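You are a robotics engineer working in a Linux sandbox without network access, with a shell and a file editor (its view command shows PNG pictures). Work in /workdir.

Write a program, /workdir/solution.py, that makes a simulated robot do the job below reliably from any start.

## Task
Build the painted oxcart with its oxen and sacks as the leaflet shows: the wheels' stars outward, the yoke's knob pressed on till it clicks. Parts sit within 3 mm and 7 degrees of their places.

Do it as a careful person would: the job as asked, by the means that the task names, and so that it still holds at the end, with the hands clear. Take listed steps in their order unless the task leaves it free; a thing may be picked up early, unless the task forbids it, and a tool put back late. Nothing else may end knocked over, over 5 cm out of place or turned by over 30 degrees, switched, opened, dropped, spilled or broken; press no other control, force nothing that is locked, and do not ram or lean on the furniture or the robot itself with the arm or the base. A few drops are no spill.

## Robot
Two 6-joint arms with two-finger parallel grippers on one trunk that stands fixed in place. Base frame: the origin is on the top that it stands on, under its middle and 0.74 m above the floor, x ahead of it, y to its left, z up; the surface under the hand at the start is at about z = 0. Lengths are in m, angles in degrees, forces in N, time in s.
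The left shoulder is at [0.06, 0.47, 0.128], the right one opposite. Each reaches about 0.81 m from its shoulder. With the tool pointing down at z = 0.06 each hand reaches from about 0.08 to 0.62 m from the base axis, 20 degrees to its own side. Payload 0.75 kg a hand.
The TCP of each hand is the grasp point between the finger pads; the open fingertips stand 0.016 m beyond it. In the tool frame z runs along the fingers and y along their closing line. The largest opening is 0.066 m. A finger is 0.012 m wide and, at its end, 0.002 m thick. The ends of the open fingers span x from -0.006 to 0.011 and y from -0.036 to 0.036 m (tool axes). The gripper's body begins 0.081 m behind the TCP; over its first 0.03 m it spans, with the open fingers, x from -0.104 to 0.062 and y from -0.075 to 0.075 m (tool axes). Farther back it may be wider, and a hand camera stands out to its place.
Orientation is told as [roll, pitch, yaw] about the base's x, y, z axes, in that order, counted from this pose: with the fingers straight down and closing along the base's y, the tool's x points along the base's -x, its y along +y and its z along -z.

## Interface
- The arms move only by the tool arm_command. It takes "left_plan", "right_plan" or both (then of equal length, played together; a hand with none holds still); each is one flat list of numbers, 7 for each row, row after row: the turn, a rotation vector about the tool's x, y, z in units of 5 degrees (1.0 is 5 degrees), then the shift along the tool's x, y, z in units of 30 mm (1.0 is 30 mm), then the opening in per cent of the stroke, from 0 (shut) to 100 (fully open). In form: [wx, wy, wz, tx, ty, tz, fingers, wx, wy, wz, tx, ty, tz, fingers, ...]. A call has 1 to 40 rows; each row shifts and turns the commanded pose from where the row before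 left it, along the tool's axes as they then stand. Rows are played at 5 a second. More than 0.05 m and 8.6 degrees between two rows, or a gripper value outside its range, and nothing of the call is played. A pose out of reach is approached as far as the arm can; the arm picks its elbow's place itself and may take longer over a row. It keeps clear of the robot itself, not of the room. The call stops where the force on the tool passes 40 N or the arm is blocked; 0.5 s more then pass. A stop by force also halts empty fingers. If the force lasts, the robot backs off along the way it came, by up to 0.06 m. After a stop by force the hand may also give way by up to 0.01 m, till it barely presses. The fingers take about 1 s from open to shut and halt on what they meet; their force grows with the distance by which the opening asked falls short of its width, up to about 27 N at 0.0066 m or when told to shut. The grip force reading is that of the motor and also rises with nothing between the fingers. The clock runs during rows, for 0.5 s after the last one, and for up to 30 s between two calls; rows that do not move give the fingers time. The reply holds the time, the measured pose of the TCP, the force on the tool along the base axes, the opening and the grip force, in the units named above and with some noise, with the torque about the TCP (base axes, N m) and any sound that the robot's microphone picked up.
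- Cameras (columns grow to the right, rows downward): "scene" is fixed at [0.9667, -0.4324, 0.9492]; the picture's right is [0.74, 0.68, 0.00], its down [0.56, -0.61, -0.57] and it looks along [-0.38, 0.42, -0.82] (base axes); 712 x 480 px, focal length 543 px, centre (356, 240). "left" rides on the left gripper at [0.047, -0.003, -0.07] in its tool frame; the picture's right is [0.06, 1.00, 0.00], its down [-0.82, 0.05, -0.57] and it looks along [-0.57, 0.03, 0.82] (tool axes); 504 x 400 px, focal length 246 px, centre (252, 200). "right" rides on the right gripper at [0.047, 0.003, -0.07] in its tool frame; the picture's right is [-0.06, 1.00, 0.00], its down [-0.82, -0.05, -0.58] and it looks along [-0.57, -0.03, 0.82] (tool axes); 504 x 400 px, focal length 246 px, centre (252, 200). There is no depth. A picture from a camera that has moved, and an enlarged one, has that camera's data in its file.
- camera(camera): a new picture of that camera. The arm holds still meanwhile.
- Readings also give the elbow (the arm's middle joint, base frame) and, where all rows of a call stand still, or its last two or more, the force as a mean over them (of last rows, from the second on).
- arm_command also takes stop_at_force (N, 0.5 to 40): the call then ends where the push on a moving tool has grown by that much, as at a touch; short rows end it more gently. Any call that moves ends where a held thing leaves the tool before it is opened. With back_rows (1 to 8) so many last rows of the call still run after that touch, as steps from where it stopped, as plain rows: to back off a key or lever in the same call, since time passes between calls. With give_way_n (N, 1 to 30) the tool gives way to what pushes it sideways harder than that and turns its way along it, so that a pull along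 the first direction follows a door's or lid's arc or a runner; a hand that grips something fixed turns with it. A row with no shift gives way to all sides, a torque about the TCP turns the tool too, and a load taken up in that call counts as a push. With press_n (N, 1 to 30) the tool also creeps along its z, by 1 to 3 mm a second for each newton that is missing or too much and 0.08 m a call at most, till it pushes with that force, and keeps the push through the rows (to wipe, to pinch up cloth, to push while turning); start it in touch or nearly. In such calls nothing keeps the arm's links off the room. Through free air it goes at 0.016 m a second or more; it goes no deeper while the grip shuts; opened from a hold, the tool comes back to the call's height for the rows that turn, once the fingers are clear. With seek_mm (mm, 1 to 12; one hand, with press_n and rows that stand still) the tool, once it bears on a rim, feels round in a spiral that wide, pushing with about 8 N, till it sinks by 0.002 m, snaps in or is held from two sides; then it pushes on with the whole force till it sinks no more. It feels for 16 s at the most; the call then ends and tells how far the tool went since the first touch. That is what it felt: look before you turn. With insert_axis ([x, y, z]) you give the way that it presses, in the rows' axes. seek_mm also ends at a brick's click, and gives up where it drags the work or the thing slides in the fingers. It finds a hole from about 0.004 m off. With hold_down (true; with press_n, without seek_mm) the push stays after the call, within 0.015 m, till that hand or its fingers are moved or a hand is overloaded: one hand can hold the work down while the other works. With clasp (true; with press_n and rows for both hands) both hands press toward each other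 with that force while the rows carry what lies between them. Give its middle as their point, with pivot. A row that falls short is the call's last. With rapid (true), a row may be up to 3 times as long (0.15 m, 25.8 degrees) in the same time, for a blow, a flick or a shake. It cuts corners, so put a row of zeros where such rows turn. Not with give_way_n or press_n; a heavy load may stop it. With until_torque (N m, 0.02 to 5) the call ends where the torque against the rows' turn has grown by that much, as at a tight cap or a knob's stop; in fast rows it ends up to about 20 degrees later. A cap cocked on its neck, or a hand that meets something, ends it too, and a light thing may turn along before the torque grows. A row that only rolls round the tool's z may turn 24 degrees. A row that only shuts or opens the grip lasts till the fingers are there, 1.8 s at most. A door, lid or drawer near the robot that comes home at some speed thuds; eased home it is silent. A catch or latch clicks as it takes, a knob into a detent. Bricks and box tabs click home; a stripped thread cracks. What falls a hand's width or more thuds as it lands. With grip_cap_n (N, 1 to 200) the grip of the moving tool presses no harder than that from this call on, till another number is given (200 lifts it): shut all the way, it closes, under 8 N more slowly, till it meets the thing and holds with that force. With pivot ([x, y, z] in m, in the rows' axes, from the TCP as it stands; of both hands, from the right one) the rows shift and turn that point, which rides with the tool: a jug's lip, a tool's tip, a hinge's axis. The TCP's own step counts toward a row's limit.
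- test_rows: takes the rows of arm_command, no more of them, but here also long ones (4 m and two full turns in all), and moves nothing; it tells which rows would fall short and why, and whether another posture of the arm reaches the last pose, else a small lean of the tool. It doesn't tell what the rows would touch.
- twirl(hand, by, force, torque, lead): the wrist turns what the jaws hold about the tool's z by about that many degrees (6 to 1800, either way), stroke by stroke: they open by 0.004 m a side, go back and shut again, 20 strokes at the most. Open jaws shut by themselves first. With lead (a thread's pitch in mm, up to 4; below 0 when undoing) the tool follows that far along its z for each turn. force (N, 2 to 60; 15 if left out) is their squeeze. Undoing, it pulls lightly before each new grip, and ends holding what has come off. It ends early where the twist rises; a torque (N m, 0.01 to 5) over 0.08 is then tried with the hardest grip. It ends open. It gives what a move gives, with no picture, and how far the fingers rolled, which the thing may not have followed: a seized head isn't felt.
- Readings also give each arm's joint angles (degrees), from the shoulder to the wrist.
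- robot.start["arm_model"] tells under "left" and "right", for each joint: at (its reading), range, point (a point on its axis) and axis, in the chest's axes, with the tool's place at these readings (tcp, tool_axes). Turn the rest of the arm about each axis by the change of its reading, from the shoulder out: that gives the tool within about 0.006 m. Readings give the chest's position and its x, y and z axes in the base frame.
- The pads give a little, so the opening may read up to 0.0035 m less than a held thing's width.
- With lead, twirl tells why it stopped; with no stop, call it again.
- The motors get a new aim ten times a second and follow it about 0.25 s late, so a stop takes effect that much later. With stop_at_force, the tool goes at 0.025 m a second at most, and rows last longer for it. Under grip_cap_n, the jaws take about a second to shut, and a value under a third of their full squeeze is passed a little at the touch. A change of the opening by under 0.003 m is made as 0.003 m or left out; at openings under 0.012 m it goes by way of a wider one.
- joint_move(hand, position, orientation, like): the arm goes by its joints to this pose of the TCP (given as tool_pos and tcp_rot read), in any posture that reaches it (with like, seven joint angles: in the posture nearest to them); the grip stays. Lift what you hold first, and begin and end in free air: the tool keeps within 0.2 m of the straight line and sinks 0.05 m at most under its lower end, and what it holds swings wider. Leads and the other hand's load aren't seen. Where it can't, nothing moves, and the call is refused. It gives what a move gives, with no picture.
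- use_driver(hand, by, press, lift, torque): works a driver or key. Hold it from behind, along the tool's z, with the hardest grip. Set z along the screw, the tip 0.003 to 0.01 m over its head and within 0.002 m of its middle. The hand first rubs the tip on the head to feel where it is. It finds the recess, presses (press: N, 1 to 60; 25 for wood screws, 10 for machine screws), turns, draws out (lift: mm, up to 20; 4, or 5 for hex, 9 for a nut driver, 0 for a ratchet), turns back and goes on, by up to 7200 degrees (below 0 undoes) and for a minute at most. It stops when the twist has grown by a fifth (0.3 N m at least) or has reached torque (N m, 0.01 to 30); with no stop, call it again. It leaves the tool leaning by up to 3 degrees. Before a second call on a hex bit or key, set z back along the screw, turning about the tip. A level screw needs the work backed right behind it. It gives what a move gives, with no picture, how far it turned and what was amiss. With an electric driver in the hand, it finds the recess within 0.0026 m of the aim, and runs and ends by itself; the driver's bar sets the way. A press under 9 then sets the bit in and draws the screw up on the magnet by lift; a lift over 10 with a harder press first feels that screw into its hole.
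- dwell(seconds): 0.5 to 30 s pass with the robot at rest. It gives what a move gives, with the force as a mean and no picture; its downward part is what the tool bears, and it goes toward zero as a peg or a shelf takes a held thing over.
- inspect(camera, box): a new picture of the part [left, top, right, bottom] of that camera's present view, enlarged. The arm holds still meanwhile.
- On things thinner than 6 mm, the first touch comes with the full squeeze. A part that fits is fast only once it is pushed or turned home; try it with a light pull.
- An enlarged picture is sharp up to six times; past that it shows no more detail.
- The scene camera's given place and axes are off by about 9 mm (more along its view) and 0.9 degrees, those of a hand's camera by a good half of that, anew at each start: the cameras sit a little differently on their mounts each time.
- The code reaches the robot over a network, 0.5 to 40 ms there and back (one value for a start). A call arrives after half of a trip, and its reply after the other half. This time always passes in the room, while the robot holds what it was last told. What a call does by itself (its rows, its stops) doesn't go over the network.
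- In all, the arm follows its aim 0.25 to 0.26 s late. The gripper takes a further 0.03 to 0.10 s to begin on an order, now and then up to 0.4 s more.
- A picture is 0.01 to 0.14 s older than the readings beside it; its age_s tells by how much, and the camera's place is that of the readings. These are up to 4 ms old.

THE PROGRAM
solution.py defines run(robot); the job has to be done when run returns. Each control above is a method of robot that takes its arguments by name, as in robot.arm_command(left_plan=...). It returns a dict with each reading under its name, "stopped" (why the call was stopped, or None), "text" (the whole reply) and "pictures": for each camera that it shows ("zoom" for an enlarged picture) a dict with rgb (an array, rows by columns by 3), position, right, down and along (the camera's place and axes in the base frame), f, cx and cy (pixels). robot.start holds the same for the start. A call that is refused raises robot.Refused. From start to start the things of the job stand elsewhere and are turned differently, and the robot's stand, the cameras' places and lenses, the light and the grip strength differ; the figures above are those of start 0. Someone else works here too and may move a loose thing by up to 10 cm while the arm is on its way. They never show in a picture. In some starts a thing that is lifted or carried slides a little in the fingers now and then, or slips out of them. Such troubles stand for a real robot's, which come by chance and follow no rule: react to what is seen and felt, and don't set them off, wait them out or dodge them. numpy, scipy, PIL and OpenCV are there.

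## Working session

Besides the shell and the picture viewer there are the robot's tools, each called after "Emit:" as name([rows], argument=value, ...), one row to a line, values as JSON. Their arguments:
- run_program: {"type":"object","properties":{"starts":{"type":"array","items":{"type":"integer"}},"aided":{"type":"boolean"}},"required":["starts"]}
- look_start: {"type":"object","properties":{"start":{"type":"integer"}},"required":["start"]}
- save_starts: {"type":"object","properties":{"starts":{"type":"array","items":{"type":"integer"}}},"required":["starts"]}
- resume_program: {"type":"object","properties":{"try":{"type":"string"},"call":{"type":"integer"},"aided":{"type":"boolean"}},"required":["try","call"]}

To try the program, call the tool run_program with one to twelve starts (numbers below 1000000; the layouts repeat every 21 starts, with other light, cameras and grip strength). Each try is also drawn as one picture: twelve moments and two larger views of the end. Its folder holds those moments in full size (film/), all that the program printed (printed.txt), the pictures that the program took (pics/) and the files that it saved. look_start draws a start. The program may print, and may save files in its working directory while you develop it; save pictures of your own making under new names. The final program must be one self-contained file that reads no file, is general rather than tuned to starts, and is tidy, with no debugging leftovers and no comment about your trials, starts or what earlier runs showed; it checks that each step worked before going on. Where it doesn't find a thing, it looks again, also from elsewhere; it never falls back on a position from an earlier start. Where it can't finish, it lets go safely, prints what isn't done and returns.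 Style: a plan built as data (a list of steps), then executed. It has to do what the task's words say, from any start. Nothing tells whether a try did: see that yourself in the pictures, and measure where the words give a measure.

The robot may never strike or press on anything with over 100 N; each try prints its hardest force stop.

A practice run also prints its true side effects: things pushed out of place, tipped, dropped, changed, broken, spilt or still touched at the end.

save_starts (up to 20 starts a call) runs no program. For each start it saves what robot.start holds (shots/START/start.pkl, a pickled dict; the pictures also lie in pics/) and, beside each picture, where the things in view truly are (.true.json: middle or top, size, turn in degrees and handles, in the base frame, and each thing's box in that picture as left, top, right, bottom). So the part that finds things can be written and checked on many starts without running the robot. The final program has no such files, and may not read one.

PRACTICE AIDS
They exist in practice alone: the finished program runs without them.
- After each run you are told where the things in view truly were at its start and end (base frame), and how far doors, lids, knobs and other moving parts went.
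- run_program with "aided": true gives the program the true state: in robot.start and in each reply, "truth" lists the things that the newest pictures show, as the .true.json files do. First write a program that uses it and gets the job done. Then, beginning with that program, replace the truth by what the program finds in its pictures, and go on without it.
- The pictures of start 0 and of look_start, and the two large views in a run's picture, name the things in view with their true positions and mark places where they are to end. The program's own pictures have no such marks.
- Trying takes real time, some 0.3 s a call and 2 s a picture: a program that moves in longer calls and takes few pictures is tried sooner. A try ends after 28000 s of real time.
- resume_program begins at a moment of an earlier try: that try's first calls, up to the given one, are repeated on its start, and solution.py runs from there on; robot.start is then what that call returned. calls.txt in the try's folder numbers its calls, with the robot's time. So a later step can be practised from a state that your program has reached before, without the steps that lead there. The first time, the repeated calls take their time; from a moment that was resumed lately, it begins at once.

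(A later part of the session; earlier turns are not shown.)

```bash
cd /workdir && cat src/f_arm.py src/g_plan.py
```

```text
# ---------------------------------------------------------------- one arm

STROKE = 0.066
PINCH, TIP = np.array([[4, 0, 12.5], [4, 0, 16]]) * MM
GRIPPER = (("finger -1", -1), ("finger 1", 1), ("palm", 0), ("lens", 0))


class Trouble(Exception):
    """Something didn't go as planned; the step is taken up again from a fresh look."""


class Arm:
    """Drives one soft arm, and learns from its pictures how far its readings are off."""

    STRAY = spread(0.3, 0.3, 0.3, 1.3, 1.3, 1.3)
    STIFFNESS = np.array([43, 265, 227, 78, 37, 10.4])
    DEAD_BAND = np.array([0.04, 0.1, 0.07, 0.12, 0.12, 0.2]) * DEG

    def __init__(self, robot, hand):
        self.robot, self.hand, start = robot, hand, robot.start
        self.q, reading = read_joints(start, hand), read_tool(start, hand)
        self.shoulder = np.array(start["chest position"]) + [0.06, 0.47 * SIDE[hand], 0]
        self.tool = Frame(reading)
        self.eye = Frame(inv(reading) @ camera_pose(start["pictures"][hand]), self.tool)
        self.links = [Body("link"), Body("link")]
        self.bodies = [Body(kind, pose(), self.tool) for kind, _ in GRIPPER] + self.links
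        self.fingers = self.bodies[:2]
        self.held, self.opening, self.heard = None, STROKE, ""
        # While the hand is among the things: the shift that gets it clear.
        self.way_out = None
        # Offsets of the six joints, of the arm's base, of the tool, and what strays from these near the last look.
        self.offsets, self.anchor = np.zeros(24), reading
        self.doubt = np.diag(np.r_[np.full(6, 2 * DEG) ** 2, np.diag(spread(0.3, 0.3, 0.3, 14, 14, 3)),
                                   np.diag(spread(0.5, 0.5, 0.5, 1.5, 1.5, 1.5)), np.diag(self.STRAY)])
        self.way, self.bias, self.play = np.zeros((3, 6))
        self.command = arm_frames(self.shoulder, self.q - self.lag(self.q, self.way))[0]
        self.take(start)

    # -- where the tool truly is

    def nearness(self, tool):
        distance, angle = gap_between(tool, self.anchor)
        return np.exp(-distance / 0.25 - angle / 1.5)

    def mounts(self, offsets):
        return nudged(pose(self.shoulder), offsets[6:12]), nudged(pose(), offsets[12:18])

    def tool_at(self, q, offsets=None):
        offsets = self.offsets if offsets is None else offsets
        base, tip = self.mounts(offsets)
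        tool = base @ arm_frames((0, 0, 0), q + offsets[:6])[0] @ tip
        return nudged(tool, offsets[18:] * self.nearness(tool))

    def joints(self, tools):
        """Joint readings and spans that put the tool at these poses."""
        base, tip = self.mounts(self.offsets)
        q, span = joints_for(np.zeros(3), inv(base) @ tools @ inv(tip))
        return q - self.offsets[:6], span

    def expect(self):
        """Make ready for a look from here; returns the covariance of the tool's pose."""
        keep = np.r_[np.ones(18), np.full(6, min(self.nearness(self.tool.pose), 0.985))]
        self.offsets, self.doubt, self.anchor = self.offsets * keep, self.doubt * np.outer(keep, keep), self.tool.pose
        self.doubt[18:, 18:] += (1 - keep[-1] ** 2) * self.STRAY
        self.tool.pose = self.tool_at(self.q)
        slopes = self.slopes()
        return slopes @ self.doubt @ slopes.T

    def slopes(self):
        here = self.tool_at(self.q)
        return np.array([twist_between(here, self.tool_at(self.q, self.offsets + 1e-4 * e)) for e in np.eye(24)]).T / 1e-4

    def learn(self, covariance):
        """Take in that a look has put the tool where it now stands."""
        slopes = self.slopes()
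        expected = slopes @ self.doubt @ slopes.T
        gain = self.doubt @ slopes.T @ np.linalg.inv(expected)
        self.anchor = self.tool.pose
        for _ in range(3):
            self.offsets = self.offsets + gain @ twist_between(self.tool_at(self.q), self.tool.pose)
        self.doubt = self.doubt - gain @ (expected - covariance) @ gain.T

    def take(self, reply):
        rough = read_joints(reply, self.hand)
        miss = twist_between(arm_frames(self.shoulder, rough)[0], read_tool(reply, self.hand))
        scale = TWIST_UNITS * [0.05, 0.05, 0.05, 0.1, 0.1, 0.1]
        rate = jacobian(self.shoulder, rough) / scale[:, None]
        self.q = rough + np.linalg.solve(rate.T @ rate + np.eye(6) / (0.1 * DEG) ** 2, rate.T @ (miss / scale))
        self.width, self.tool.pose = reply[self.hand + "_width"], self.tool_at(self.q)
        for s, finger in zip(BOTH, self.fingers):
            finger.local = pose(EY * s * self.width / 2)
        _, axes, points = arm_frames(self.shoulder + self.offsets[9:12], self.q + self.offsets[:6])
        for link, a, b in zip(self.links, points[1:3], points[[2, 4]]):
            link.pose = pose(a, tool_rotation(axes[1], np.cross(b - a, axes[1])))

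    # -- moving

    def lag(self, q, way):
        """How far weight and friction leave each joint from its command when it has moved this way."""
        load = gravity_torques(q)
        friction = [0.2, 0.45, 0.45, 0.2, 0.35, 0.33] + np.abs(load) * [0, 0.11, 0, 1.2, 0.3, 0]
        return (load * [0, 0.17, 0.05, 1.2, 0.7, 0] - way * friction) * DEG + self.bias + way * self.play

    def send(self, commands):
        rows = []
        for command in commands:
            for place in line(self.command, command, 0.045, 8 * DEG):
                move, self.command = inv(self.command) @ place, place
                rows.append([*rotvec(move[:3, :3]) / (5 * DEG), *move[:3, 3] / 0.03, 100 * self.opening / STROKE])
        for first in range(0, len(rows), 40):
            reply = self.robot.arm_command(**{self.hand + "_plan": np.ravel(rows[first:first + 40]).round(6).tolist()})
            self.take(reply)
            self.heard += reply["text"]
            trace(self, reply)  # dev
            if reply["stopped"]:
                self.command, self.way = read_tool(reply, self.hand), 0 * self.way
                raise Trouble(f"the {self.hand} arm was stopped: {reply['stopped']}")

    def follow(self, path, gain=0.6):
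        """Run through joint readings with commands that allow for the lag; gain is how much of the miss to learn."""
        way, slack, commands = self.way, self.q, []
        for q in path:
            way = np.where(np.abs(q - slack) > self.DEAD_BAND, np.sign(q - slack), way)
            slack = np.clip(slack, q - self.DEAD_BAND, q + self.DEAD_BAND)
            if not commands and (way != self.way)[1:3].any():
                commands.append(self.q - self.lag(self.q, 0.75 * way + 0.25 * self.way))
            commands.append(q - self.lag(q, way))
        self.way = way
        self.send([arm_frames(self.shoulder, q)[0] for q in commands])
        miss = np.clip(self.q - path[-1], -DEG, DEG)
        self.bias = np.clip(self.bias + 0.65 * gain * miss, -2.5 * DEG, 2.5 * DEG)
        self.play = np.clip(self.play + 0.35 * gain * miss * way, -0.6 * DEG, 0.6 * DEG)

    def path_through(self, tools):
        return self.joints(np.array([nudged(tool, -self.offsets[18:] * self.nearness(tool)) for tool in tools]))[0]

    def glide(self, target, step=0.008, gain=0.6):
        self.follow(self.path_through(line(self.tool.pose, target, step, 4 * DEG)), gain)

    def settle(self, target, within=1.0 * MM, tries=4):
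        for _ in range(tries):
            if gap_between(self.tool.pose, target)[0] > within:
                self.glide(target)

    def lean(self, force, point):
        """Bear with this force on what the hand touches at this point."""
        rates = jacobian(self.shoulder, self.q + self.offsets[:6])
        torques = np.r_[np.cross(point - self.tool.pose[:3, 3], force), force] @ rates
        self.way = np.clip(torques / self.STIFFNESS / self.DEAD_BAND, -1, 1)
        self.send([arm_frames(self.shoulder, self.q - self.lag(self.q, self.way) + torques / self.STIFFNESS)[0]])

    def relax(self):
        self.lean(np.zeros(3), np.zeros(3))

    def grip(self, opening):
        self.opening = float(np.clip(opening, 0, STROKE))
        self.send([self.command])

    def holds_something(self):
        return self.opening == 0 and self.width > 2.2 * MM


# ---------------------------------------------------------------- planning grips and ways

PICK_GAP, RELEASE_GAP, STAND_OFF, LIFT = 7 * MM, 4 * MM, 45 * MM, 35 * MM
LONGEST_SPAN = 0.596

# A stance is where a tool stands, how wide its jaws are open and the way that it can come and leave by.
Stance = namedtuple("Stance", "cost tool opening way_out")


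@lru_cache(maxsize=None)
def gripper_cloud():
    """Points on the gripper, closer together near the tips; how each moves with the jaws; the margin it needs."""
    rows = []
    for kind, side in GRIPPER:
        points = SHAPES[kind].skin(2 * MM if side else 6 * MM)
        away = points - PINCH - 25 * MM * EZ
        cells = (8 * np.c_[unit(away), np.log(norm(away))]).round()
        points = points[np.unique(cells, axis=0, return_index=True)[1]]
        rows.append(np.c_[points, np.full(len(points), side / 2)])
    rows = np.random.default_rng(0).permutation(np.vstack(rows))
    return rows[:, :3], np.outer(rows[:, 3], EY), 0.04 * norm(rows[:, :3] - PINCH)


def carry_all(poses, points):
    return points @ np.swapaxes(poses[..., :3, :3], -1, -2) + poses[..., None, :3, 3]


def shift_all(poses, by):
    poses = poses.copy()
    poses[..., :3, 3] += by
    return poses


def room_for(tools, openings, bodies, every=1, far=0.016):
    """How far the gripper stays clear of everything at each of these poses."""
    points, slides, margins = (v[::every] for v in gripper_cloud())
    points = carry_all(tools, points + np.multiply.outer(openings, slides))
    return (clearance(points, bodies, far) - margins).min(-1)


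def links_clear(arm, tools, bodies):
    """Whether upper arm and forearm keep off everything with the tool at each of these poses."""
    q, shoulder = arm.joints(tools)[0] + arm.offsets[:6], arm.shoulder + arm.offsets[9:12]
    pitch = q[:, 1] + UPPER_BEND
    elbow = shoulder + UPPER_ARM * np.c_[np.sin(pitch) * np.cos(q[:, 0]), np.sin(pitch) * np.sin(q[:, 0]), np.cos(pitch)]
    points = np.r_[np.linspace(shoulder, elbow, 9)[3:], np.linspace(elbow, tools[:, :3, 3] - WRIST * tools[:, :3, 2], 9)]
    return clearance(points, bodies, 0.05).min(0) > 0.04


def strain(arm, tools):
    """How awkward each tool pose is for the arm; endless where it is out of reach."""
    q, span = arm.joints(tools)
    cost = ((np.maximum(span - 0.53, 0) / 0.035) ** 3 + (np.maximum(35 * DEG - q[..., 4], 0) / 0.2) ** 2
            + 0.25 * q[..., 3] ** 2 + 0.08 * q[..., 5] ** 2 + 0.8 * (1 + tools[..., 2, 2]))
    return np.where((span < LONGEST_SPAN) & ((q > JOINT_LOW) & (q < JOINT_HIGH)).all(-1), cost, np.inf)


@lru_cache(maxsize=None)
def grips_for(kind):
    """All ways to pinch a kind of part: tool poses in the part's frame, widths and costs."""
    grips = []
    for hold in KINDS[kind].holds:
        for flip, angle, lean in itertools.product(BOTH, range(0, 360, 10), hold.leans):
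            approach = rot(hold.closing * angle * DEG)[abs(hold.closing).argmin()]
            turn = tool_rotation(flip * hold.closing, approach) @ rot(EX * lean * DEG)
            grips.append((pose(np.array(hold.point) * MM - turn @ PINCH, turn), hold.width * MM, hold.cost + abs(lean) / 8))
    tools, widths, costs = map(np.array, zip(*grips))
    points, slides, _ = gripper_cloud()
    points = carry_all(tools, points + np.multiply.outer(widths, slides))
    fits = SHAPES[kind].clearance(points.reshape(-1, 3), MM).reshape(len(tools), -1).min(1) > -2.5 * MM
    return tools[fits], widths[fits], costs[fits]


def twins(kind, place, count=36):
    """Poses that look the same as the given one; of a round thing, this many."""
    count = KINDS[kind].fold or count
    return place @ np.array([flat_pose(0, 0, 0, 2 * np.pi * k / count) for k in range(count)])


def landings(kind, place):
    """The poses in which a part may be let go at a place: an ox set on an edge of its base rocks upright."""
    if kind not in OXEN:
        return twins(kind, place)
    tips = [(pose(EY * -np.sign(angle) * 14 * MM), rot(EX * angle * DEG)) for angle in (0, -6, 6, -12, 12)]
    return place @ np.array([edge @ pose(rotation=turn) @ inv(edge) for edge, turn in tips])


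def stances(arm, places, grips, openings, lead, bodies, askew=()):
    """The best stance for each grip on a part at any of these places, as {number of the grip: stance}.

    The part is to be moved by lead from there. Where the shutting jaws can turn the part straight, they may
    stand askew: by pairs of a turn about the vertical and a lean (degrees).
    """
    exact, tools, costs = places[None] @ grips[:, None] @ pose(PINCH), [], []
    for turn, lean in ((0, 0), *askew):
        tool = exact.copy()
        tool[..., :3, :3] = rot(EZ * turn * DEG) @ exact[..., :3, :3] @ rot(EX * lean * DEG)
        tools.append(tool @ pose(-PINCH))
        costs.append(0.7 * strain(arm, tools[-1]) + 0.3 * strain(arm, shift_all(tools[-1], lead)) + (turn ** 2 + lean ** 2) / 250)
    tipping = 40 * (1 - places[:, :3, 2] @ places[0, :3, 2])
    tools, costs = np.concatenate(tools, 1), np.concatenate(costs + tipping, 1)
    usable = np.isfinite(costs)
    usable[usable] = links_clear(arm, tools[usable], bodies)
    numbers, tools, costs = np.nonzero(usable)[0], tools[usable], costs[usable]
    for every in (40, 8, 1):
        room = room_for(tools, openings[numbers], bodies, every)
        numbers, tools, costs, room = (v[room > 0.5 * MM] for v in (numbers, tools, costs, room))
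    costs = costs + (np.maximum(5 * MM - room, 0) / (3 * MM)) ** 2
    order = np.lexsort((costs, numbers))
    order = order[np.arange(len(order)) - np.searchsorted(numbers[order], numbers[order]) < 2]
    numbers, tools, costs, room = (v[order] for v in (numbers, tools, costs, room))
    found = {}
    for upward in (0.5, 0, 1):
        ways = unit(upward * EZ - (1 - upward) * tools[:, :3, 2])
        passing = np.array([shift_all(tools, ways * STAND_OFF * part) for part in (0.2, 0.45, 0.7, 1)])
        left = room_for(passing, openings[numbers], bodies, 3).min(0)
        totals = costs + 0.1 * strain(arm, passing[-1]) + (np.maximum(np.minimum(room, 5 * MM) - left, 0) / (2 * MM)) ** 2
        for number, total, tool, way, spare in zip(numbers, totals, tools, ways, left):
            if spare > 0.5 * MM and total < (found[number].cost - 0.1 if number in found else np.inf):
                found[number] = Stance(total, tool, openings[number], way)
    return found


def joint_line(a, b):
    count = 1 + int(norm((b - a) / [3.2, 3.2, 4.5, 7, 6, 7]) / DEG)
    return np.linspace(a, b, count + 1)[1:]


def route(arm, goal, bodies):
    """Joint angles that lead to the goal's, with the arm raised as far as the things on the way ask."""
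    load = carry(arm.held.local, arm.held.shape.skin(8 * MM)) if arm.held else PINCH[None]
    best = np.inf, None
    for lifts in sorted(itertools.product((0, 7, 15, 25, 38), repeat=2), key=sum):
        if sum(lifts) / 30 >= best[0]:
            break
        high = [q - np.eye(6)[1] * min(lift * DEG, max(q[1] - JOINT_LOW[1], 0)) for q, lift in zip((arm.q, goal), lifts)]
        corners = [arm.q, *high, goal]
        path = np.vstack([joint_line(a, b) for a, b in zip(corners, corners[1:]) if (a != b).any()] or [goal])
        tools = np.array([arm.tool_at(q) for q in np.vstack([path, (path[1:] + path[:-1]) / 2])])
        room = np.minimum(room_for(tools, arm.width, bodies, 4, 0.035), clearance(carry_all(tools, load), bodies, 0.03).min(1))
        cost = sum(lifts) / 30 + np.sum((np.maximum(0.025 - room, 0) / 0.015) ** 4)
        if cost < best[0] and room.min() > 0 and links_clear(arm, tools[len(path):], bodies)[2:-2].all():
            best = cost, path
    if best[1] is None:
        raise Trouble(f"the {arm.hand} arm has no clear way")
    return best[1]


def pointing_at(point, ahead, rolls):
    """Tool poses from all sides above that bring a point of the tool's frame to the given one."""
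    turns = [rot(EZ * heading * DEG) @ rot(-EY * tilt * DEG) @ DOWN @ rot(EZ * roll * DEG)
             for heading, tilt, roll in itertools.product(range(0, 360, 20), range(5, 70, 12), rolls)]
    return np.array([pose(point - turn @ ahead, turn) for turn in turns])


def viewpoints(arm, point, distance, bodies):
    """Tool poses from which the hand's camera has a clear view of the point, the easiest first."""
    sight = unit([-0.45, 0, 0.9])
    tools = pointing_at(point, sight * distance + arm.eye.local[:3, 3], (0, 180))
    costs = strain(arm, tools) + 3 * (1 + tools[:, 2, :3] @ sight)
    tools = tools[np.argsort(costs)[:np.isfinite(costs).sum()]]
    tools = tools[links_clear(arm, tools, bodies)]
    lines = point - np.multiply.outer(np.linspace(0.03, distance, 20), tools[:, :3, :3] @ sight)
    return tools[(room_for(tools, STROKE, bodies, 4, 0.045) > 0.03) & (clearance(lines, bodies, MM).min(0) > 0)]
```

```bash
cd /workdir && cat src/h_shop.py src/i_move.py
```

```text
# ---------------------------------------------------------------- what stands where

ON_TABLE = spread(0.01, 0.01, 10, 30, 30, 0.01)
FREE = spread(4, 4, 6, 5, 5, 2)
SNUG = ("linchpin", "stake", "side", "gate", "yoke")
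LOOSE_KINDS = ("white ox", "black ox", "yoke", "sack", "sack", "linchpin", "linchpin", "knob")


class Workshop:
    """The arms, the cameras and a model of the things on the table, kept true by looking."""

    def __init__(self, robot):
        self.robot, shots = robot, robot.start["pictures"]
        self.arms = {hand: Arm(robot, hand) for hand in SIDE}
        self.scene = Frame(camera_pose(shots["scene"]))
        self.views = {hand: Picture(shots[hand], arm.eye) for hand, arm in self.arms.items()}
        self.views["scene"] = Picture(shots["scene"], self.scene)
        self.bed, self.floors, self.things, self.lost = Body("bed"), [], [], []

    def around(self, *without):
        return [body for body in self.things if body not in without]

    def in_sight(self, *without):
        return self.around(*without) + [body for arm in self.arms.values() for body in arm.bodies]

    def loose_parts(self):
        return [body for body in self.things if KINDS[body.kind].holds and body.carrier is None]

    def other(self, arm):
        return self.arms[OTHER[arm.hand]]

    def shoot(self, camera, centre=None, radius=None):
        """A new picture: the whole view, or enlarged round a point."""
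        view = self.views[camera]
        if centre is None:
            return Picture(self.robot.camera(camera=camera)["pictures"][camera], view.eye)
        pixel, depth = view.project(centre)
        half = view.size / 2 * np.clip(2 * radius * view.f / max(depth, 0.02) / view.size[1], 1 / 6, 0.9)
        pixel = np.clip(pixel, half + 0.01, view.size - half - 0.01)
        reply = self.robot.inspect(camera=camera, box=np.r_[pixel - half, pixel + half].tolist())
        return Picture(reply["pictures"]["zoom"], view.eye)

    # -- getting about

    def go(self, arm, q, gain):
        arm.follow(route(arm, q, self.around(arm.held) + self.other(arm).bodies), gain)

    def travel(self, arm, tool):
        if not self.other(arm).held:
            self.park(self.other(arm))
        self.go(arm, arm.path_through([tool])[0], 0.3)

    def park(self, *arms):
        for arm in arms:
            rest = np.array([15 * SIDE[arm.hand], -25, 5, 0, 105, 0]) * DEG
            if norm(arm.q - rest) > 10 * DEG:
                self.go(arm, rest, 0)

    # -- finding

    def spot(self, body, camera, whole, spots=None):
        """Look closely where the body may be; returns how sure the best find is, and its pose."""
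        others, best = self.in_sight(body), (0.0, None)
        for place in spots or likely_spots(whole, body, others, 5):
            close = self.shoot(camera, place, 1.6 * body.shape.radius)
            best = max(best, identify(close, body, place, others, self.floors), key=lambda find: find[0])
            if best[0] > 0.55:
                break
        note("spot", body.kind, camera, round(best[0], 2))  # dev
        return best

    def find_fixture(self, body, whole, near):
        quality, place = self.spot(body, "scene", whole, [near, *likely_spots(whole, body, self.in_sight(body), 3)])
        if quality < 0.1:
            raise Trouble(f"the {body.kind} isn't to be seen")
        body.pose = flat_pose(*place[:2, 3], 0, yaw_of(place))
        self.things = self.around(body) + [body]
        fit([(whole, body)], {body: ON_TABLE}, self.in_sight(), (20, 12, 8, 5))
        return body

    def survey(self):
        """Find the bed, the trays and all parts, and set the scene camera right by them."""
        self.things, self.floors, whole = [], [], self.shoot("scene")
        camera = {self.scene: spread(0.7, 0.7, 0.7, 10, 10, 10)}
        centre = self.find_fixture(self.bed, whole, np.r_[TABLE.mean(0), 0.05]).pose[:3, 3]
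        fit([(whole, self.bed)], {self.bed: ON_TABLE, **camera}, self.in_sight(), (15, 10, 6, 4))
        trays = {side: self.find_fixture(Body(hand + " tray"), whole, centre + [0, 0.3 * side, 0.01])
                 for hand, side in SIDE.items()}
        self.floors = list(self.things)
        floors = dict.fromkeys(self.floors, ON_TABLE)
        fit([(whole, body) for body in self.floors], {**floors, **camera}, self.in_sight(), (15, 10, 6, 4))
        racked = [Body(kind, place, tray) for side, tray in trays.items() for kind, place in racked_parts(-side)]
        self.things += racked
        sights = self.sights([self.shoot("scene", body.middle, 0.8 * body.shape.radius) for body in self.floors], self.things)
        fit(sights, {**floors, **camera}, self.in_sight(), (12, 8, 5, 3, 2, 1))
        for part in racked:
            part.ride_on(None)
        self.find_fixture(Body("leaflet"), whole, centre + [-0.33, 0, 0.135])
        self.lost = [Body(kind) for kind in LOOSE_KINDS]
        self.seek_lost("scene")

    def seek_lost(self, camera):
        whole = self.shoot(camera) if self.lost else None
        for part in list(self.lost):
            quality, place = self.spot(part, camera, whole)
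            if quality > (0.27 if camera == "scene" else 0.4):
                part.pose = place
                self.lost.remove(part)
                self.things.append(part)

    def search(self):
        """Look for the lost parts from above, and then with the hands' cameras all over the table."""
        self.park(*self.arms.values())
        self.seek_lost("scene")
        for (x, y), arm in itertools.product(((0.42, 0.36), (0.48, 0.14), (0.6, 0.34), (0.45, 0.52)), self.arms.values()):
            if self.lost and not arm.held and self.view(arm, np.array([x, y * SIDE[arm.hand], 0.02]), 0.3):
                self.look(arm)
                self.seek_lost(arm.hand)

    def lose(self, part):
        note("! lost", part.kind)  # dev
        for arm in self.arms.values():
            arm.held = None if arm.held is part else arm.held
        part.ride_on(None)
        self.things.remove(part)
        self.lost.append(part)

    def missing(self, part, picture):
        """Whether a picture that should show the part doesn't."""
        trial = Body(part.kind, part.pose)
        agreeing, expected = fit([(picture, trial)], {trial: FREE}, self.in_sight(part), (4, 2)).count([trial])
        return agreeing < (0.3 * expected - 3 if part.carrier is None else 0.2 * expected - 6)

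    def review(self):
        """Check that everything still stands where it is thought to, and look for what doesn't."""
        pictures, count = [self.overview(floor) for floor in self.floors], len(self.lost)
        for floor, picture in zip(self.floors, pictures):
            if not self.track(floor, picture):
                self.park(*self.arms.values())
                self.track(self.find_fixture(floor, self.shoot("scene"), floor.middle), self.overview(floor))
        for part in [body for body in self.things if KINDS[body.kind].holds and body.carrier in (None, self.bed)]:
            showing = [picture for picture in pictures if picture.shows(picture.project(part.middle)[0], 20)]
            if all(self.missing(part, picture) for picture in showing):
                if self.missing(part, self.shoot("scene", part.middle, 1.3 * part.shape.radius)):
                    self.lose(part)
        if len(self.lost) > count:
            self.search()

    # -- measuring

    @staticmethod
    def sights(pictures, bodies):
        return [(picture, body) for picture in pictures for body in bodies if picture.may_show(body)]

    def mount_camera(self, arm):
        """Measure how the hand's camera sits by the fingers' outlines."""
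        sights = []
        for opening in (0.014, 0.036, STROKE):
            arm.grip(opening)
            picture = self.shoot(arm.hand)
            sights += [(picture, Body(finger.kind, finger.local, arm.tool)) for finger in arm.fingers]
        result = fit(sights, {arm.eye: spread(0.5, 0.5, 0.5, 6, 6, 6)}, [], (8, 6, 4, 3, 2, 1, 0.6))
        note("mount", arm.hand, result.share([b for _, b in sights]), arm.eye.local[:3, 3] / MM)  # dev

    def overview(self, floor):
        return self.shoot("scene", floor.middle, 0.75 * floor.shape.radius)

    def track(self, floor, picture):
        """Follow the bed or a tray if it has slid a little; returns whether it was seen."""
        believed, tries = floor.pose, []
        for reaches in ((3, 2, 1), (12, 8, 5, 3, 2, 1), (28, 20, 12, 8, 5, 3, 2, 1)):
            floor.pose = believed
            tries.append((fit([(picture, floor)], {floor: ON_TABLE}, self.in_sight(), reaches).share([floor]), floor.pose))
            if tries[-1][0] > 0.7:
                break
        share, floor.pose = max(tries, key=lambda t: t[0])
        if len(tries) > 1: note("track", floor.kind, np.array([t[0] for t in tries]), twist_between(believed, floor.pose)[2:5] / TWIST_UNITS[2:5])  # dev
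        return share > 0.42

    def look(self, arm, part=None, doubt=FREE, closely=False):
        """Measure the tool, the bed and a part together, from the hand's camera and the scene camera."""
        floor = min(self.floors, key=lambda body: norm(body.middle - carry(arm.eye.pose, 0.1 * EZ)))
        pictures = [self.overview(floor), self.shoot(arm.hand)]
        if closely:
            cameras = ("scene", arm.hand) if part.shape.radius < 0.04 else ("scene",)
            pictures += [self.shoot(camera, part.middle, part.shape.radius + 0.012) for camera in cameras]
        if not self.track(floor, pictures[0]):
            raise Trouble(f"the {floor.kind} has been moved")
        loose = {arm.tool: arm.expect(), **dict.fromkeys(self.floors, spread(0.01, 0.01, 0.3, 1, 1, 0.01))}
        marks = [body for body in self.around(part) if body in self.floors or body.carrier is self.bed and body.kind in SNUG]
        if np.trace(loose[arm.tool][:3, :3]) > (2.5 * DEG) ** 2:
            self.get_bearings(arm, pictures[1], loose[arm.tool])
        reach = max(4, 2.5 * np.sqrt(np.diag(loose[arm.tool]) @ [0.02, 0.02, 0.02, 1, 1, 1]) / MM)
        sights = self.sights(pictures, marks) + self.sights(pictures[::2], arm.fingers)
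        if part:
            sights, loose[part], before = sights + self.sights(pictures, [part]), doubt, part.local
        result = fit(sights, loose, self.in_sight(), [r for r in (14, 9, 6, 4, 2.5, 1.5, 0.8) if r <= reach])
        if part and min(result.credit(part, eye) for eye in (arm.eye, self.scene)) < 0.55:
            self.catch_up(arm, part, pictures)
            result = fit(sights, loose, self.in_sight(), (2.5, 1.5, 0.8))
        if part:
            part.local = nearest_twin(part.kind, part.local, before)
        show(self, arm, pictures, marks, [part] if part else [], result)  # dev
        if result.share(marks + [part], arm.eye) > 0.3:
            arm.learn(result.covariance[arm.tool])
        arm.tool.pose = arm.tool_at(arm.q)
        return result

    def catch_up(self, arm, part, pictures):
        """Find a part that has turned or slid too far for its edges to be followed."""
        believed, tries = part.pose, []
        pivot = arm.tool.pose @ pose(PINCH) if part is arm.held else pose(part.middle, rot(EX * np.pi / 2))
        changes = [pose(rotation=rot(EY * angle * DEG)) for angle in (0, 12, -12, 26, -26, 45, -45, 70, -70)]
        for change in changes + [pose(8 * MM * s * axis) for s in BOTH for axis in (EX, EZ)]:
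            part.pose = pivot @ change @ inv(pivot) @ believed
            result = fit(self.sights(pictures, [part]), {part: spread(6, 6, 6, 5, 5, 5)}, self.in_sight(), (7, 4, 2.5, 1.5))
            agreeing, expected = result.count([part])
            tries.append((agreeing - 0.3 * expected + (0 if tries else 0.1 * agreeing + 5), part.pose))
        note("catch up", np.array([t[0] for t in tries]).round())  # dev
        part.pose = max(tries, key=lambda t: t[0])[1]

    def get_bearings(self, arm, picture, doubt):
        """Bring a tool that may be degrees off roughly in line with its camera's picture."""
        believed, axes, tries = arm.tool.pose, arm.eye.pose[:3, :2], []
        marks = [body for body in self.things if body.kind != "leaflet"]
        for turn in itertools.product((0, -4, 4), repeat=2):
            arm.tool.pose = nudged(believed, np.r_[axes @ turn * DEG, 0, 0, 0])
            result = fit(self.sights([picture], marks), {arm.tool: doubt}, self.in_sight(), (20, 14, 9, 6, 3))
            tries.append((result.share(marks), arm.tool.pose))
            if tries[-1][0] > 0.55:
                break
        note("bearings", np.array([t[0] for t in tries]))  # dev
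        arm.tool.pose = max(tries, key=lambda t: t[0])[1]

    def view(self, arm, point, distance=0.2, choice=0):
        """Carry the hand's camera to where it sees the point; choice 0 is the easiest place and 1 the hardest."""
        tools = viewpoints(arm, point, distance, self.things)
        if len(tools):
            self.travel(arm, tools[int(choice * (len(tools) - 1))])
        return len(tools) > 0

    def calibrate(self, arm):
        """Learn the arm's errors from looks at its tray and at the bed."""
        tray = next(body for body in self.floors if body.kind.startswith(arm.hand))
        deck = carry(self.bed.pose, np.array([AXLE_X, 0, DECK_TOP]) * MM)
        racks = carry(tray.pose, [0.05, -0.03 * SIDE[arm.hand], 0.06])
        stops = ((racks, 0.24, 0), (deck, 0.2, 0), (racks, 0.2, 0.3), (deck, 0.16, 0.3), (deck, 0.16, 0.6))
        for number, (point, distance, choice) in enumerate(stops):
            seen = self.view(arm, point, distance, choice)
            if number == 0:
                self.mount_camera(arm)
            if seen:
                try:
                    self.look(arm)
                except Trouble:
                    self.review()

    def prepare(self):
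        for arm in self.arms.values():
            arm.glide(shifted(arm.tool.pose, EZ * max(0.0, 0.31 - arm.tool.pose[2, 3])), 0.03, 0)
            self.park(arm)
        self.survey()
        for arm in self.arms.values():
            self.calibrate(arm)
        if self.lost:
            self.search()


# ---------------------------------------------------------------- choosing the next move

# A move takes a part in one stance and gives it up in another: where a step says, or to the move of the other hand.
Move = namedtuple("Move", "cost arm part grip width pick put step receiver", defaults=(None,) * 8)
Push = namedtuple("Push", "cost arm stance by", defaults=(None,) * 3)
DETOUR, HANDOVER = 3.0, 6.0
# Places on the bed (mm) to push it sideways at, each with the point of its centre line that it then turns about.
PUSH_POINTS = (((-142, 88, 10), 170), ((140, 88, 10), -170), ((70, 88, 10), -330), ((0, 88, 10), -3000))


def cheapest(moves):
    return min([Move(np.inf), *moves], key=lambda move: move.cost)


def few_best(found, count):
    return sorted(found, key=lambda number: found[number].cost)[:count]


def well_apart(a, b):
    """Whether two hands could work at these tool poses without meeting."""
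    gaps = norm(carry_all(a, PINCH - np.outer((0, 0.09, 0.2), EZ)) - carry_all(b, PINCH - np.outer((0, 0.09, 0.2), EZ)))
    return (gaps > (0.018, 0.115, 0.22)).all(-1)


class Planner:
    """Works out which arm takes which part by which grip, and how to change grip where no one grip will do."""

    def __init__(self, shop):
        self.shop, self.arms = shop, list(shop.arms.values())

    def lead_of(self, step):
        return self.shop.bed.pose[:3, :3] @ step.way * -(step.depth + step.lead)

    def options(self, part, grips, places, gap, lead, askew=()):
        """For each arm, its stances for the part at these places."""
        tools, widths, costs = grips
        bodies, openings = self.shop.around(part) + [Body(part.kind, places[0])], np.minimum(widths + 2 * gap, STROKE)
        return {arm: {n: stance._replace(cost=stance.cost + costs[n])
                      for n, stance in stances(arm, places, tools, openings, lead, bodies, askew).items()}
                for arm in self.arms}

    def picks(self, part, place):
        gap, askew = PICK_GAP, [(turn, 0) for turn in (-10, 10, -20, 20) if part.kind in (*OXEN, "yoke")]
        if part.kind == "wheel" and place[2, 2] < -0.7:
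            gap, askew = 1.5 * PICK_GAP, [(0, s * lean) for s in BOTH for lean in (15, 22, 30)]
        return self.options(part, grips_for(part.kind), twins(part.kind, place), gap, LIFT * EZ, askew)

    def puts(self, part, grips, step):
        places = landings(part.kind, self.shop.bed.pose @ step.place)
        return self.options(part, grips, places, STROKE if part.kind in OXEN else RELEASE_GAP, self.lead_of(step))

    def beginnings(self, part):
        """The grips that a part can be taken by, with their stances; of a held part, the one that it is in."""
        for arm in self.arms:
            if arm.held is part:
                grips = inv(part.local)[None], np.array([arm.width + MM]), np.zeros(1)
                return grips, {arm: {0: Stance(0, None, 0, None)}}
        return grips_for(part.kind), self.picks(part, part.pose)

    @staticmethod
    def paired(part, grips, picks, puts, step):
        return cheapest(Move(picks[arm][n].cost + puts[arm][n].cost - grips[2][n], arm, part, grips[0][n], grips[1][n],
                             picks[arm][n], puts[arm][n], step) for arm in picks for n in picks[arm].keys() & puts[arm].keys())

    def free_places(self, part, keep_clear):
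        """Poses in which the part would rest firmly, well away from everything else."""
        spots = np.array(list(itertools.product(np.arange(0.3, 0.6, 0.03), np.arange(-0.45, 0.5, 0.025), [0.03])))
        others, places = self.shop.around(part) + keep_clear, []
        for rest, turn in rest_rotations(part.kind, 20):
            if rest != (1 if part.kind in ("linchpin", "stake", "side", "gate") else 0):
                continue
            bottom = (part.shape.points @ turn[2]).min()
            foot = np.unique((part.shape.skin(6 * MM) @ turn.T / 0.01 * [1, 1, 0]).round(), axis=0)
            foot = np.unique((foot[:, None] + box(-1, 1, -1, 1, 0, 0)).reshape(-1, 3), axis=0) * 0.01 + spots[:, None]
            levels = floor_height(foot, self.shop.floors)
            foot[..., 2] = levels + 3 * MM
            room = clearance(np.array([foot + EZ * z for z in (0, 0.02, 0.045, 0.07)]), others, 2 * MM).min((0, 2))
            places += [pose((*spot[:2], level.max() - bottom), turn)
                       for spot, level, free in zip(spots, levels, room) if free > MM and np.ptp(level) < MM]
        return np.array(places).reshape(-1, 4, 4)

    def by_way_of_table(self, part, grips, picks, puts=None):
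        """The move to a free place from which the part can be taken on to one of the puts, or just out of the way."""
        bed = self.shop.bed.pose
        places = self.free_places(part, [] if puts else [Body("work space", bed)])
        turns = twins(part.kind, pose(), 12)

        def least(tools, options):
            return np.min([np.full(len(places), np.inf)] + [
                strain(arm, places[:, None] @ (turns @ tools[n])).min(1) + found[n].cost
                for arm, found in options.items() for n in few_best(found, 30)], 0)

        bounds, best = least(grips[0], picks) + (least(grips_for(part.kind)[0], puts) if puts else 0), Move(np.inf)
        for k in np.argsort(bounds)[:150:3]:
            if bounds[k] + 1 >= best.cost:
                break
            stop = Step("a free place", part.kind, inv(bed) @ places[k], -EZ, 0, 25 * MM)
            move = self.paired(part, grips, picks, self.puts(part, grips, stop), stop)
            if move.arm and puts:
                onward = self.paired(part, grips_for(part.kind), self.picks(part, places[k]), puts, None)
                move = move._replace(cost=move.cost + onward.cost)
            best = cheapest([best, move])
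        return best._replace(cost=best.cost + DETOUR)

    def by_way_of_other_hand(self, part, grips, picks, puts):
        """The move that passes the part to the other hand, which sets it in or passes it back in a better grip."""
        (tools, widths, costs), turns = grips_for(part.kind), twins(part.kind, pose(), 8)
        meetings = np.array([pose((0.44, 0, 0.28), turn) for turn in Rotation.random(600, random_state=0).as_matrix()])
        aloft, moves = pose(EZ), []
        for giver in [arm for arm in picks if picks[arm]]:
            taker, onward = self.shop.other(giver), np.full(len(tools), np.inf)
            for n in few_best(puts[giver], 20):
                beside = well_apart(turns[:, None] @ tools[n], tools).any(0) & (widths == widths[n])
                onward[beside] = np.minimum(onward, puts[giver][n].cost + costs + HANDOVER + 2)[beside]
            for n, stance in puts[taker].items():
                onward[n] = min(onward[n], stance.cost)
            numbers = np.repeat(np.flatnonzero(np.isfinite(onward)), len(turns))
            seconds = np.tile(turns, (len(numbers) // len(turns), 1, 1)) @ tools[numbers]
            openings = np.minimum(widths[numbers] + 2 * PICK_GAP, STROKE)
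            for n in few_best(picks[giver], 12)[::2]:
                grip, width = grips[0][n], grips[1][n]
                opening = min(width + 2 * RELEASE_GAP, STROKE)
                hand = [Body(kind, aloft @ grip @ pose(EY * side * opening / 2)) for kind, side in GRIPPER]
                rows = np.flatnonzero(well_apart(grip, seconds))
                rows = rows[np.argsort(onward[numbers[rows]], kind="stable")[:1200]]
                room = np.min([room_for(aloft @ seconds[rows] @ pose(-EZ * back), openings[rows], hand, 3)
                               for back in (0, 0.025)], 0)
                rows, room = rows[room > 3 * MM][:300], room[room > 3 * MM][:300]
                if not len(rows):
                    continue
                totals = (strain(giver, meetings @ grip)[:, None] + strain(taker, meetings[:, None] @ seconds[rows])
                          + onward[numbers[rows]] + (np.maximum(10 * MM - room, 0) / (4 * MM)) ** 2)
                for m in np.argsort(totals.min(1))[:30]:
                    k = rows[totals[m].argmin()]
                    both = meetings[m] @ np.array([grip, seconds[k]])
                    if room_for(both, STROKE, self.shop.around(part), 4, 0.04).min() > 0.025:
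                        give, take = (Stance(0, tool, wide, -tool[:3, 2]) for tool, wide in zip(both, (opening, openings[k])))
                        moves.append(Move(picks[giver][n].cost + totals[m].min() + HANDOVER, giver, part, grip, width,
                                          picks[giver][n], give, None, Move(0, taker, part, seconds[k], widths[numbers[k]], take)))
                        break
        return cheapest(moves)

    def in_the_way(self, step):
        """A part of another kind that is in a hand or lies where the step's part has to pass."""
        goal, lead = self.shop.bed.pose @ step.place, self.lead_of(step)
        sweep = [Body(step.kind, shifted(goal, lead * share + EZ)) for share in np.linspace(0, 1, 6)]
        held = [arm.held for arm in self.arms if arm.held]
        lying = [part for part in self.shop.loose_parts()
                 if clearance(carry(part.pose, part.shape.skin(5 * MM)) + EZ, sweep, 6 * MM).min() < 5 * MM]
        return next((part for part in held or lying if part.kind != step.kind), None)

    def set_aside(self, part):
        grips, picks = self.beginnings(part)
        move = self.by_way_of_table(part, grips, picks)
        if move.arm:
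            return move
        places = self.free_places(part, [Body("work space", self.shop.bed.pose)])
        puts = self.options(part, grips_for(part.kind), places[::1 + len(places) // 30], RELEASE_GAP, LIFT * EZ)
        return self.by_way_of_other_hand(part, grips, picks, puts)

    def next_move(self, step):
        if self.in_the_way(step):
            return self.set_aside(self.in_the_way(step))
        parts = [arm.held for arm in self.arms if arm.held] or self.shop.loose_parts()
        choices = [(part, *self.beginnings(part)) for part in parts if part.kind == step.kind]
        best = cheapest(self.paired(part, grips, picks, self.puts(part, grips, step), step) for part, grips, picks in choices)
        for detour, price in ((self.by_way_of_table, DETOUR), (self.by_way_of_other_hand, HANDOVER)):
            for part, grips, picks in choices:
                if best.cost > price + 3:
                    best = cheapest([best, detour(part, grips, picks, self.puts(part, grips_for(part.kind), step))])
        return best

    def next_push(self, step, home):
        """A push that brings the step's place within easy reach and leaves the bed near its home, if one is needed."""
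        shop, part, now = self.shop, Body(step.kind), self.shop.bed.pose
        standing_by = [body for body in shop.things if shop.bed not in body.chain()]
        hull = shop.bed.shape.skin(0.012)

        def trouble():
            puts = self.puts(part, grips_for(step.kind), step)
            return min([stance.cost for found in puts.values() for stance in found.values()] + [30])

        best = Push(trouble() - 1.5)
        if best.cost < 3:
            return None
        for (point, pivot), side in itertools.product(PUSH_POINTS, BOTH):
            point, pivot = np.array(point) * [MM, side * MM, MM], pose(EX * pivot * MM)
            tools = pointing_at(point + EY * side * 0.01, TIP, (0, 180))
            for distance in (0.015, 0.03, 0.045, 0.06, 0.08):
                after = now @ pivot @ flat_pose(0, 0, 0, side * distance / (pivot[0, 3] - point[0])) @ inv(pivot)
                away, turn = gap_between(home, after)
                if away > 0.04 or turn > 22 * DEG or clearance(carry(after, hull[hull[:, 2] > 8 * MM]), standing_by, 0.006).min() < 0.005:
                    break
                by = carry(after, point) - carry(now, point)
                pushes = [Push(0.3 * stance.cost + 20 * distance, arm, stance, by) for arm in self.arms
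                          for stance in stances(arm, now[None], tools, np.zeros(len(tools)), by, shop.things).values()]
                if pushes:
                    shop.bed.pose, push = after, cheapest(pushes)
                    best = cheapest([best, push._replace(cost=push.cost + trouble())])
                    shop.bed.pose = now
        return best if best.arm else None
```

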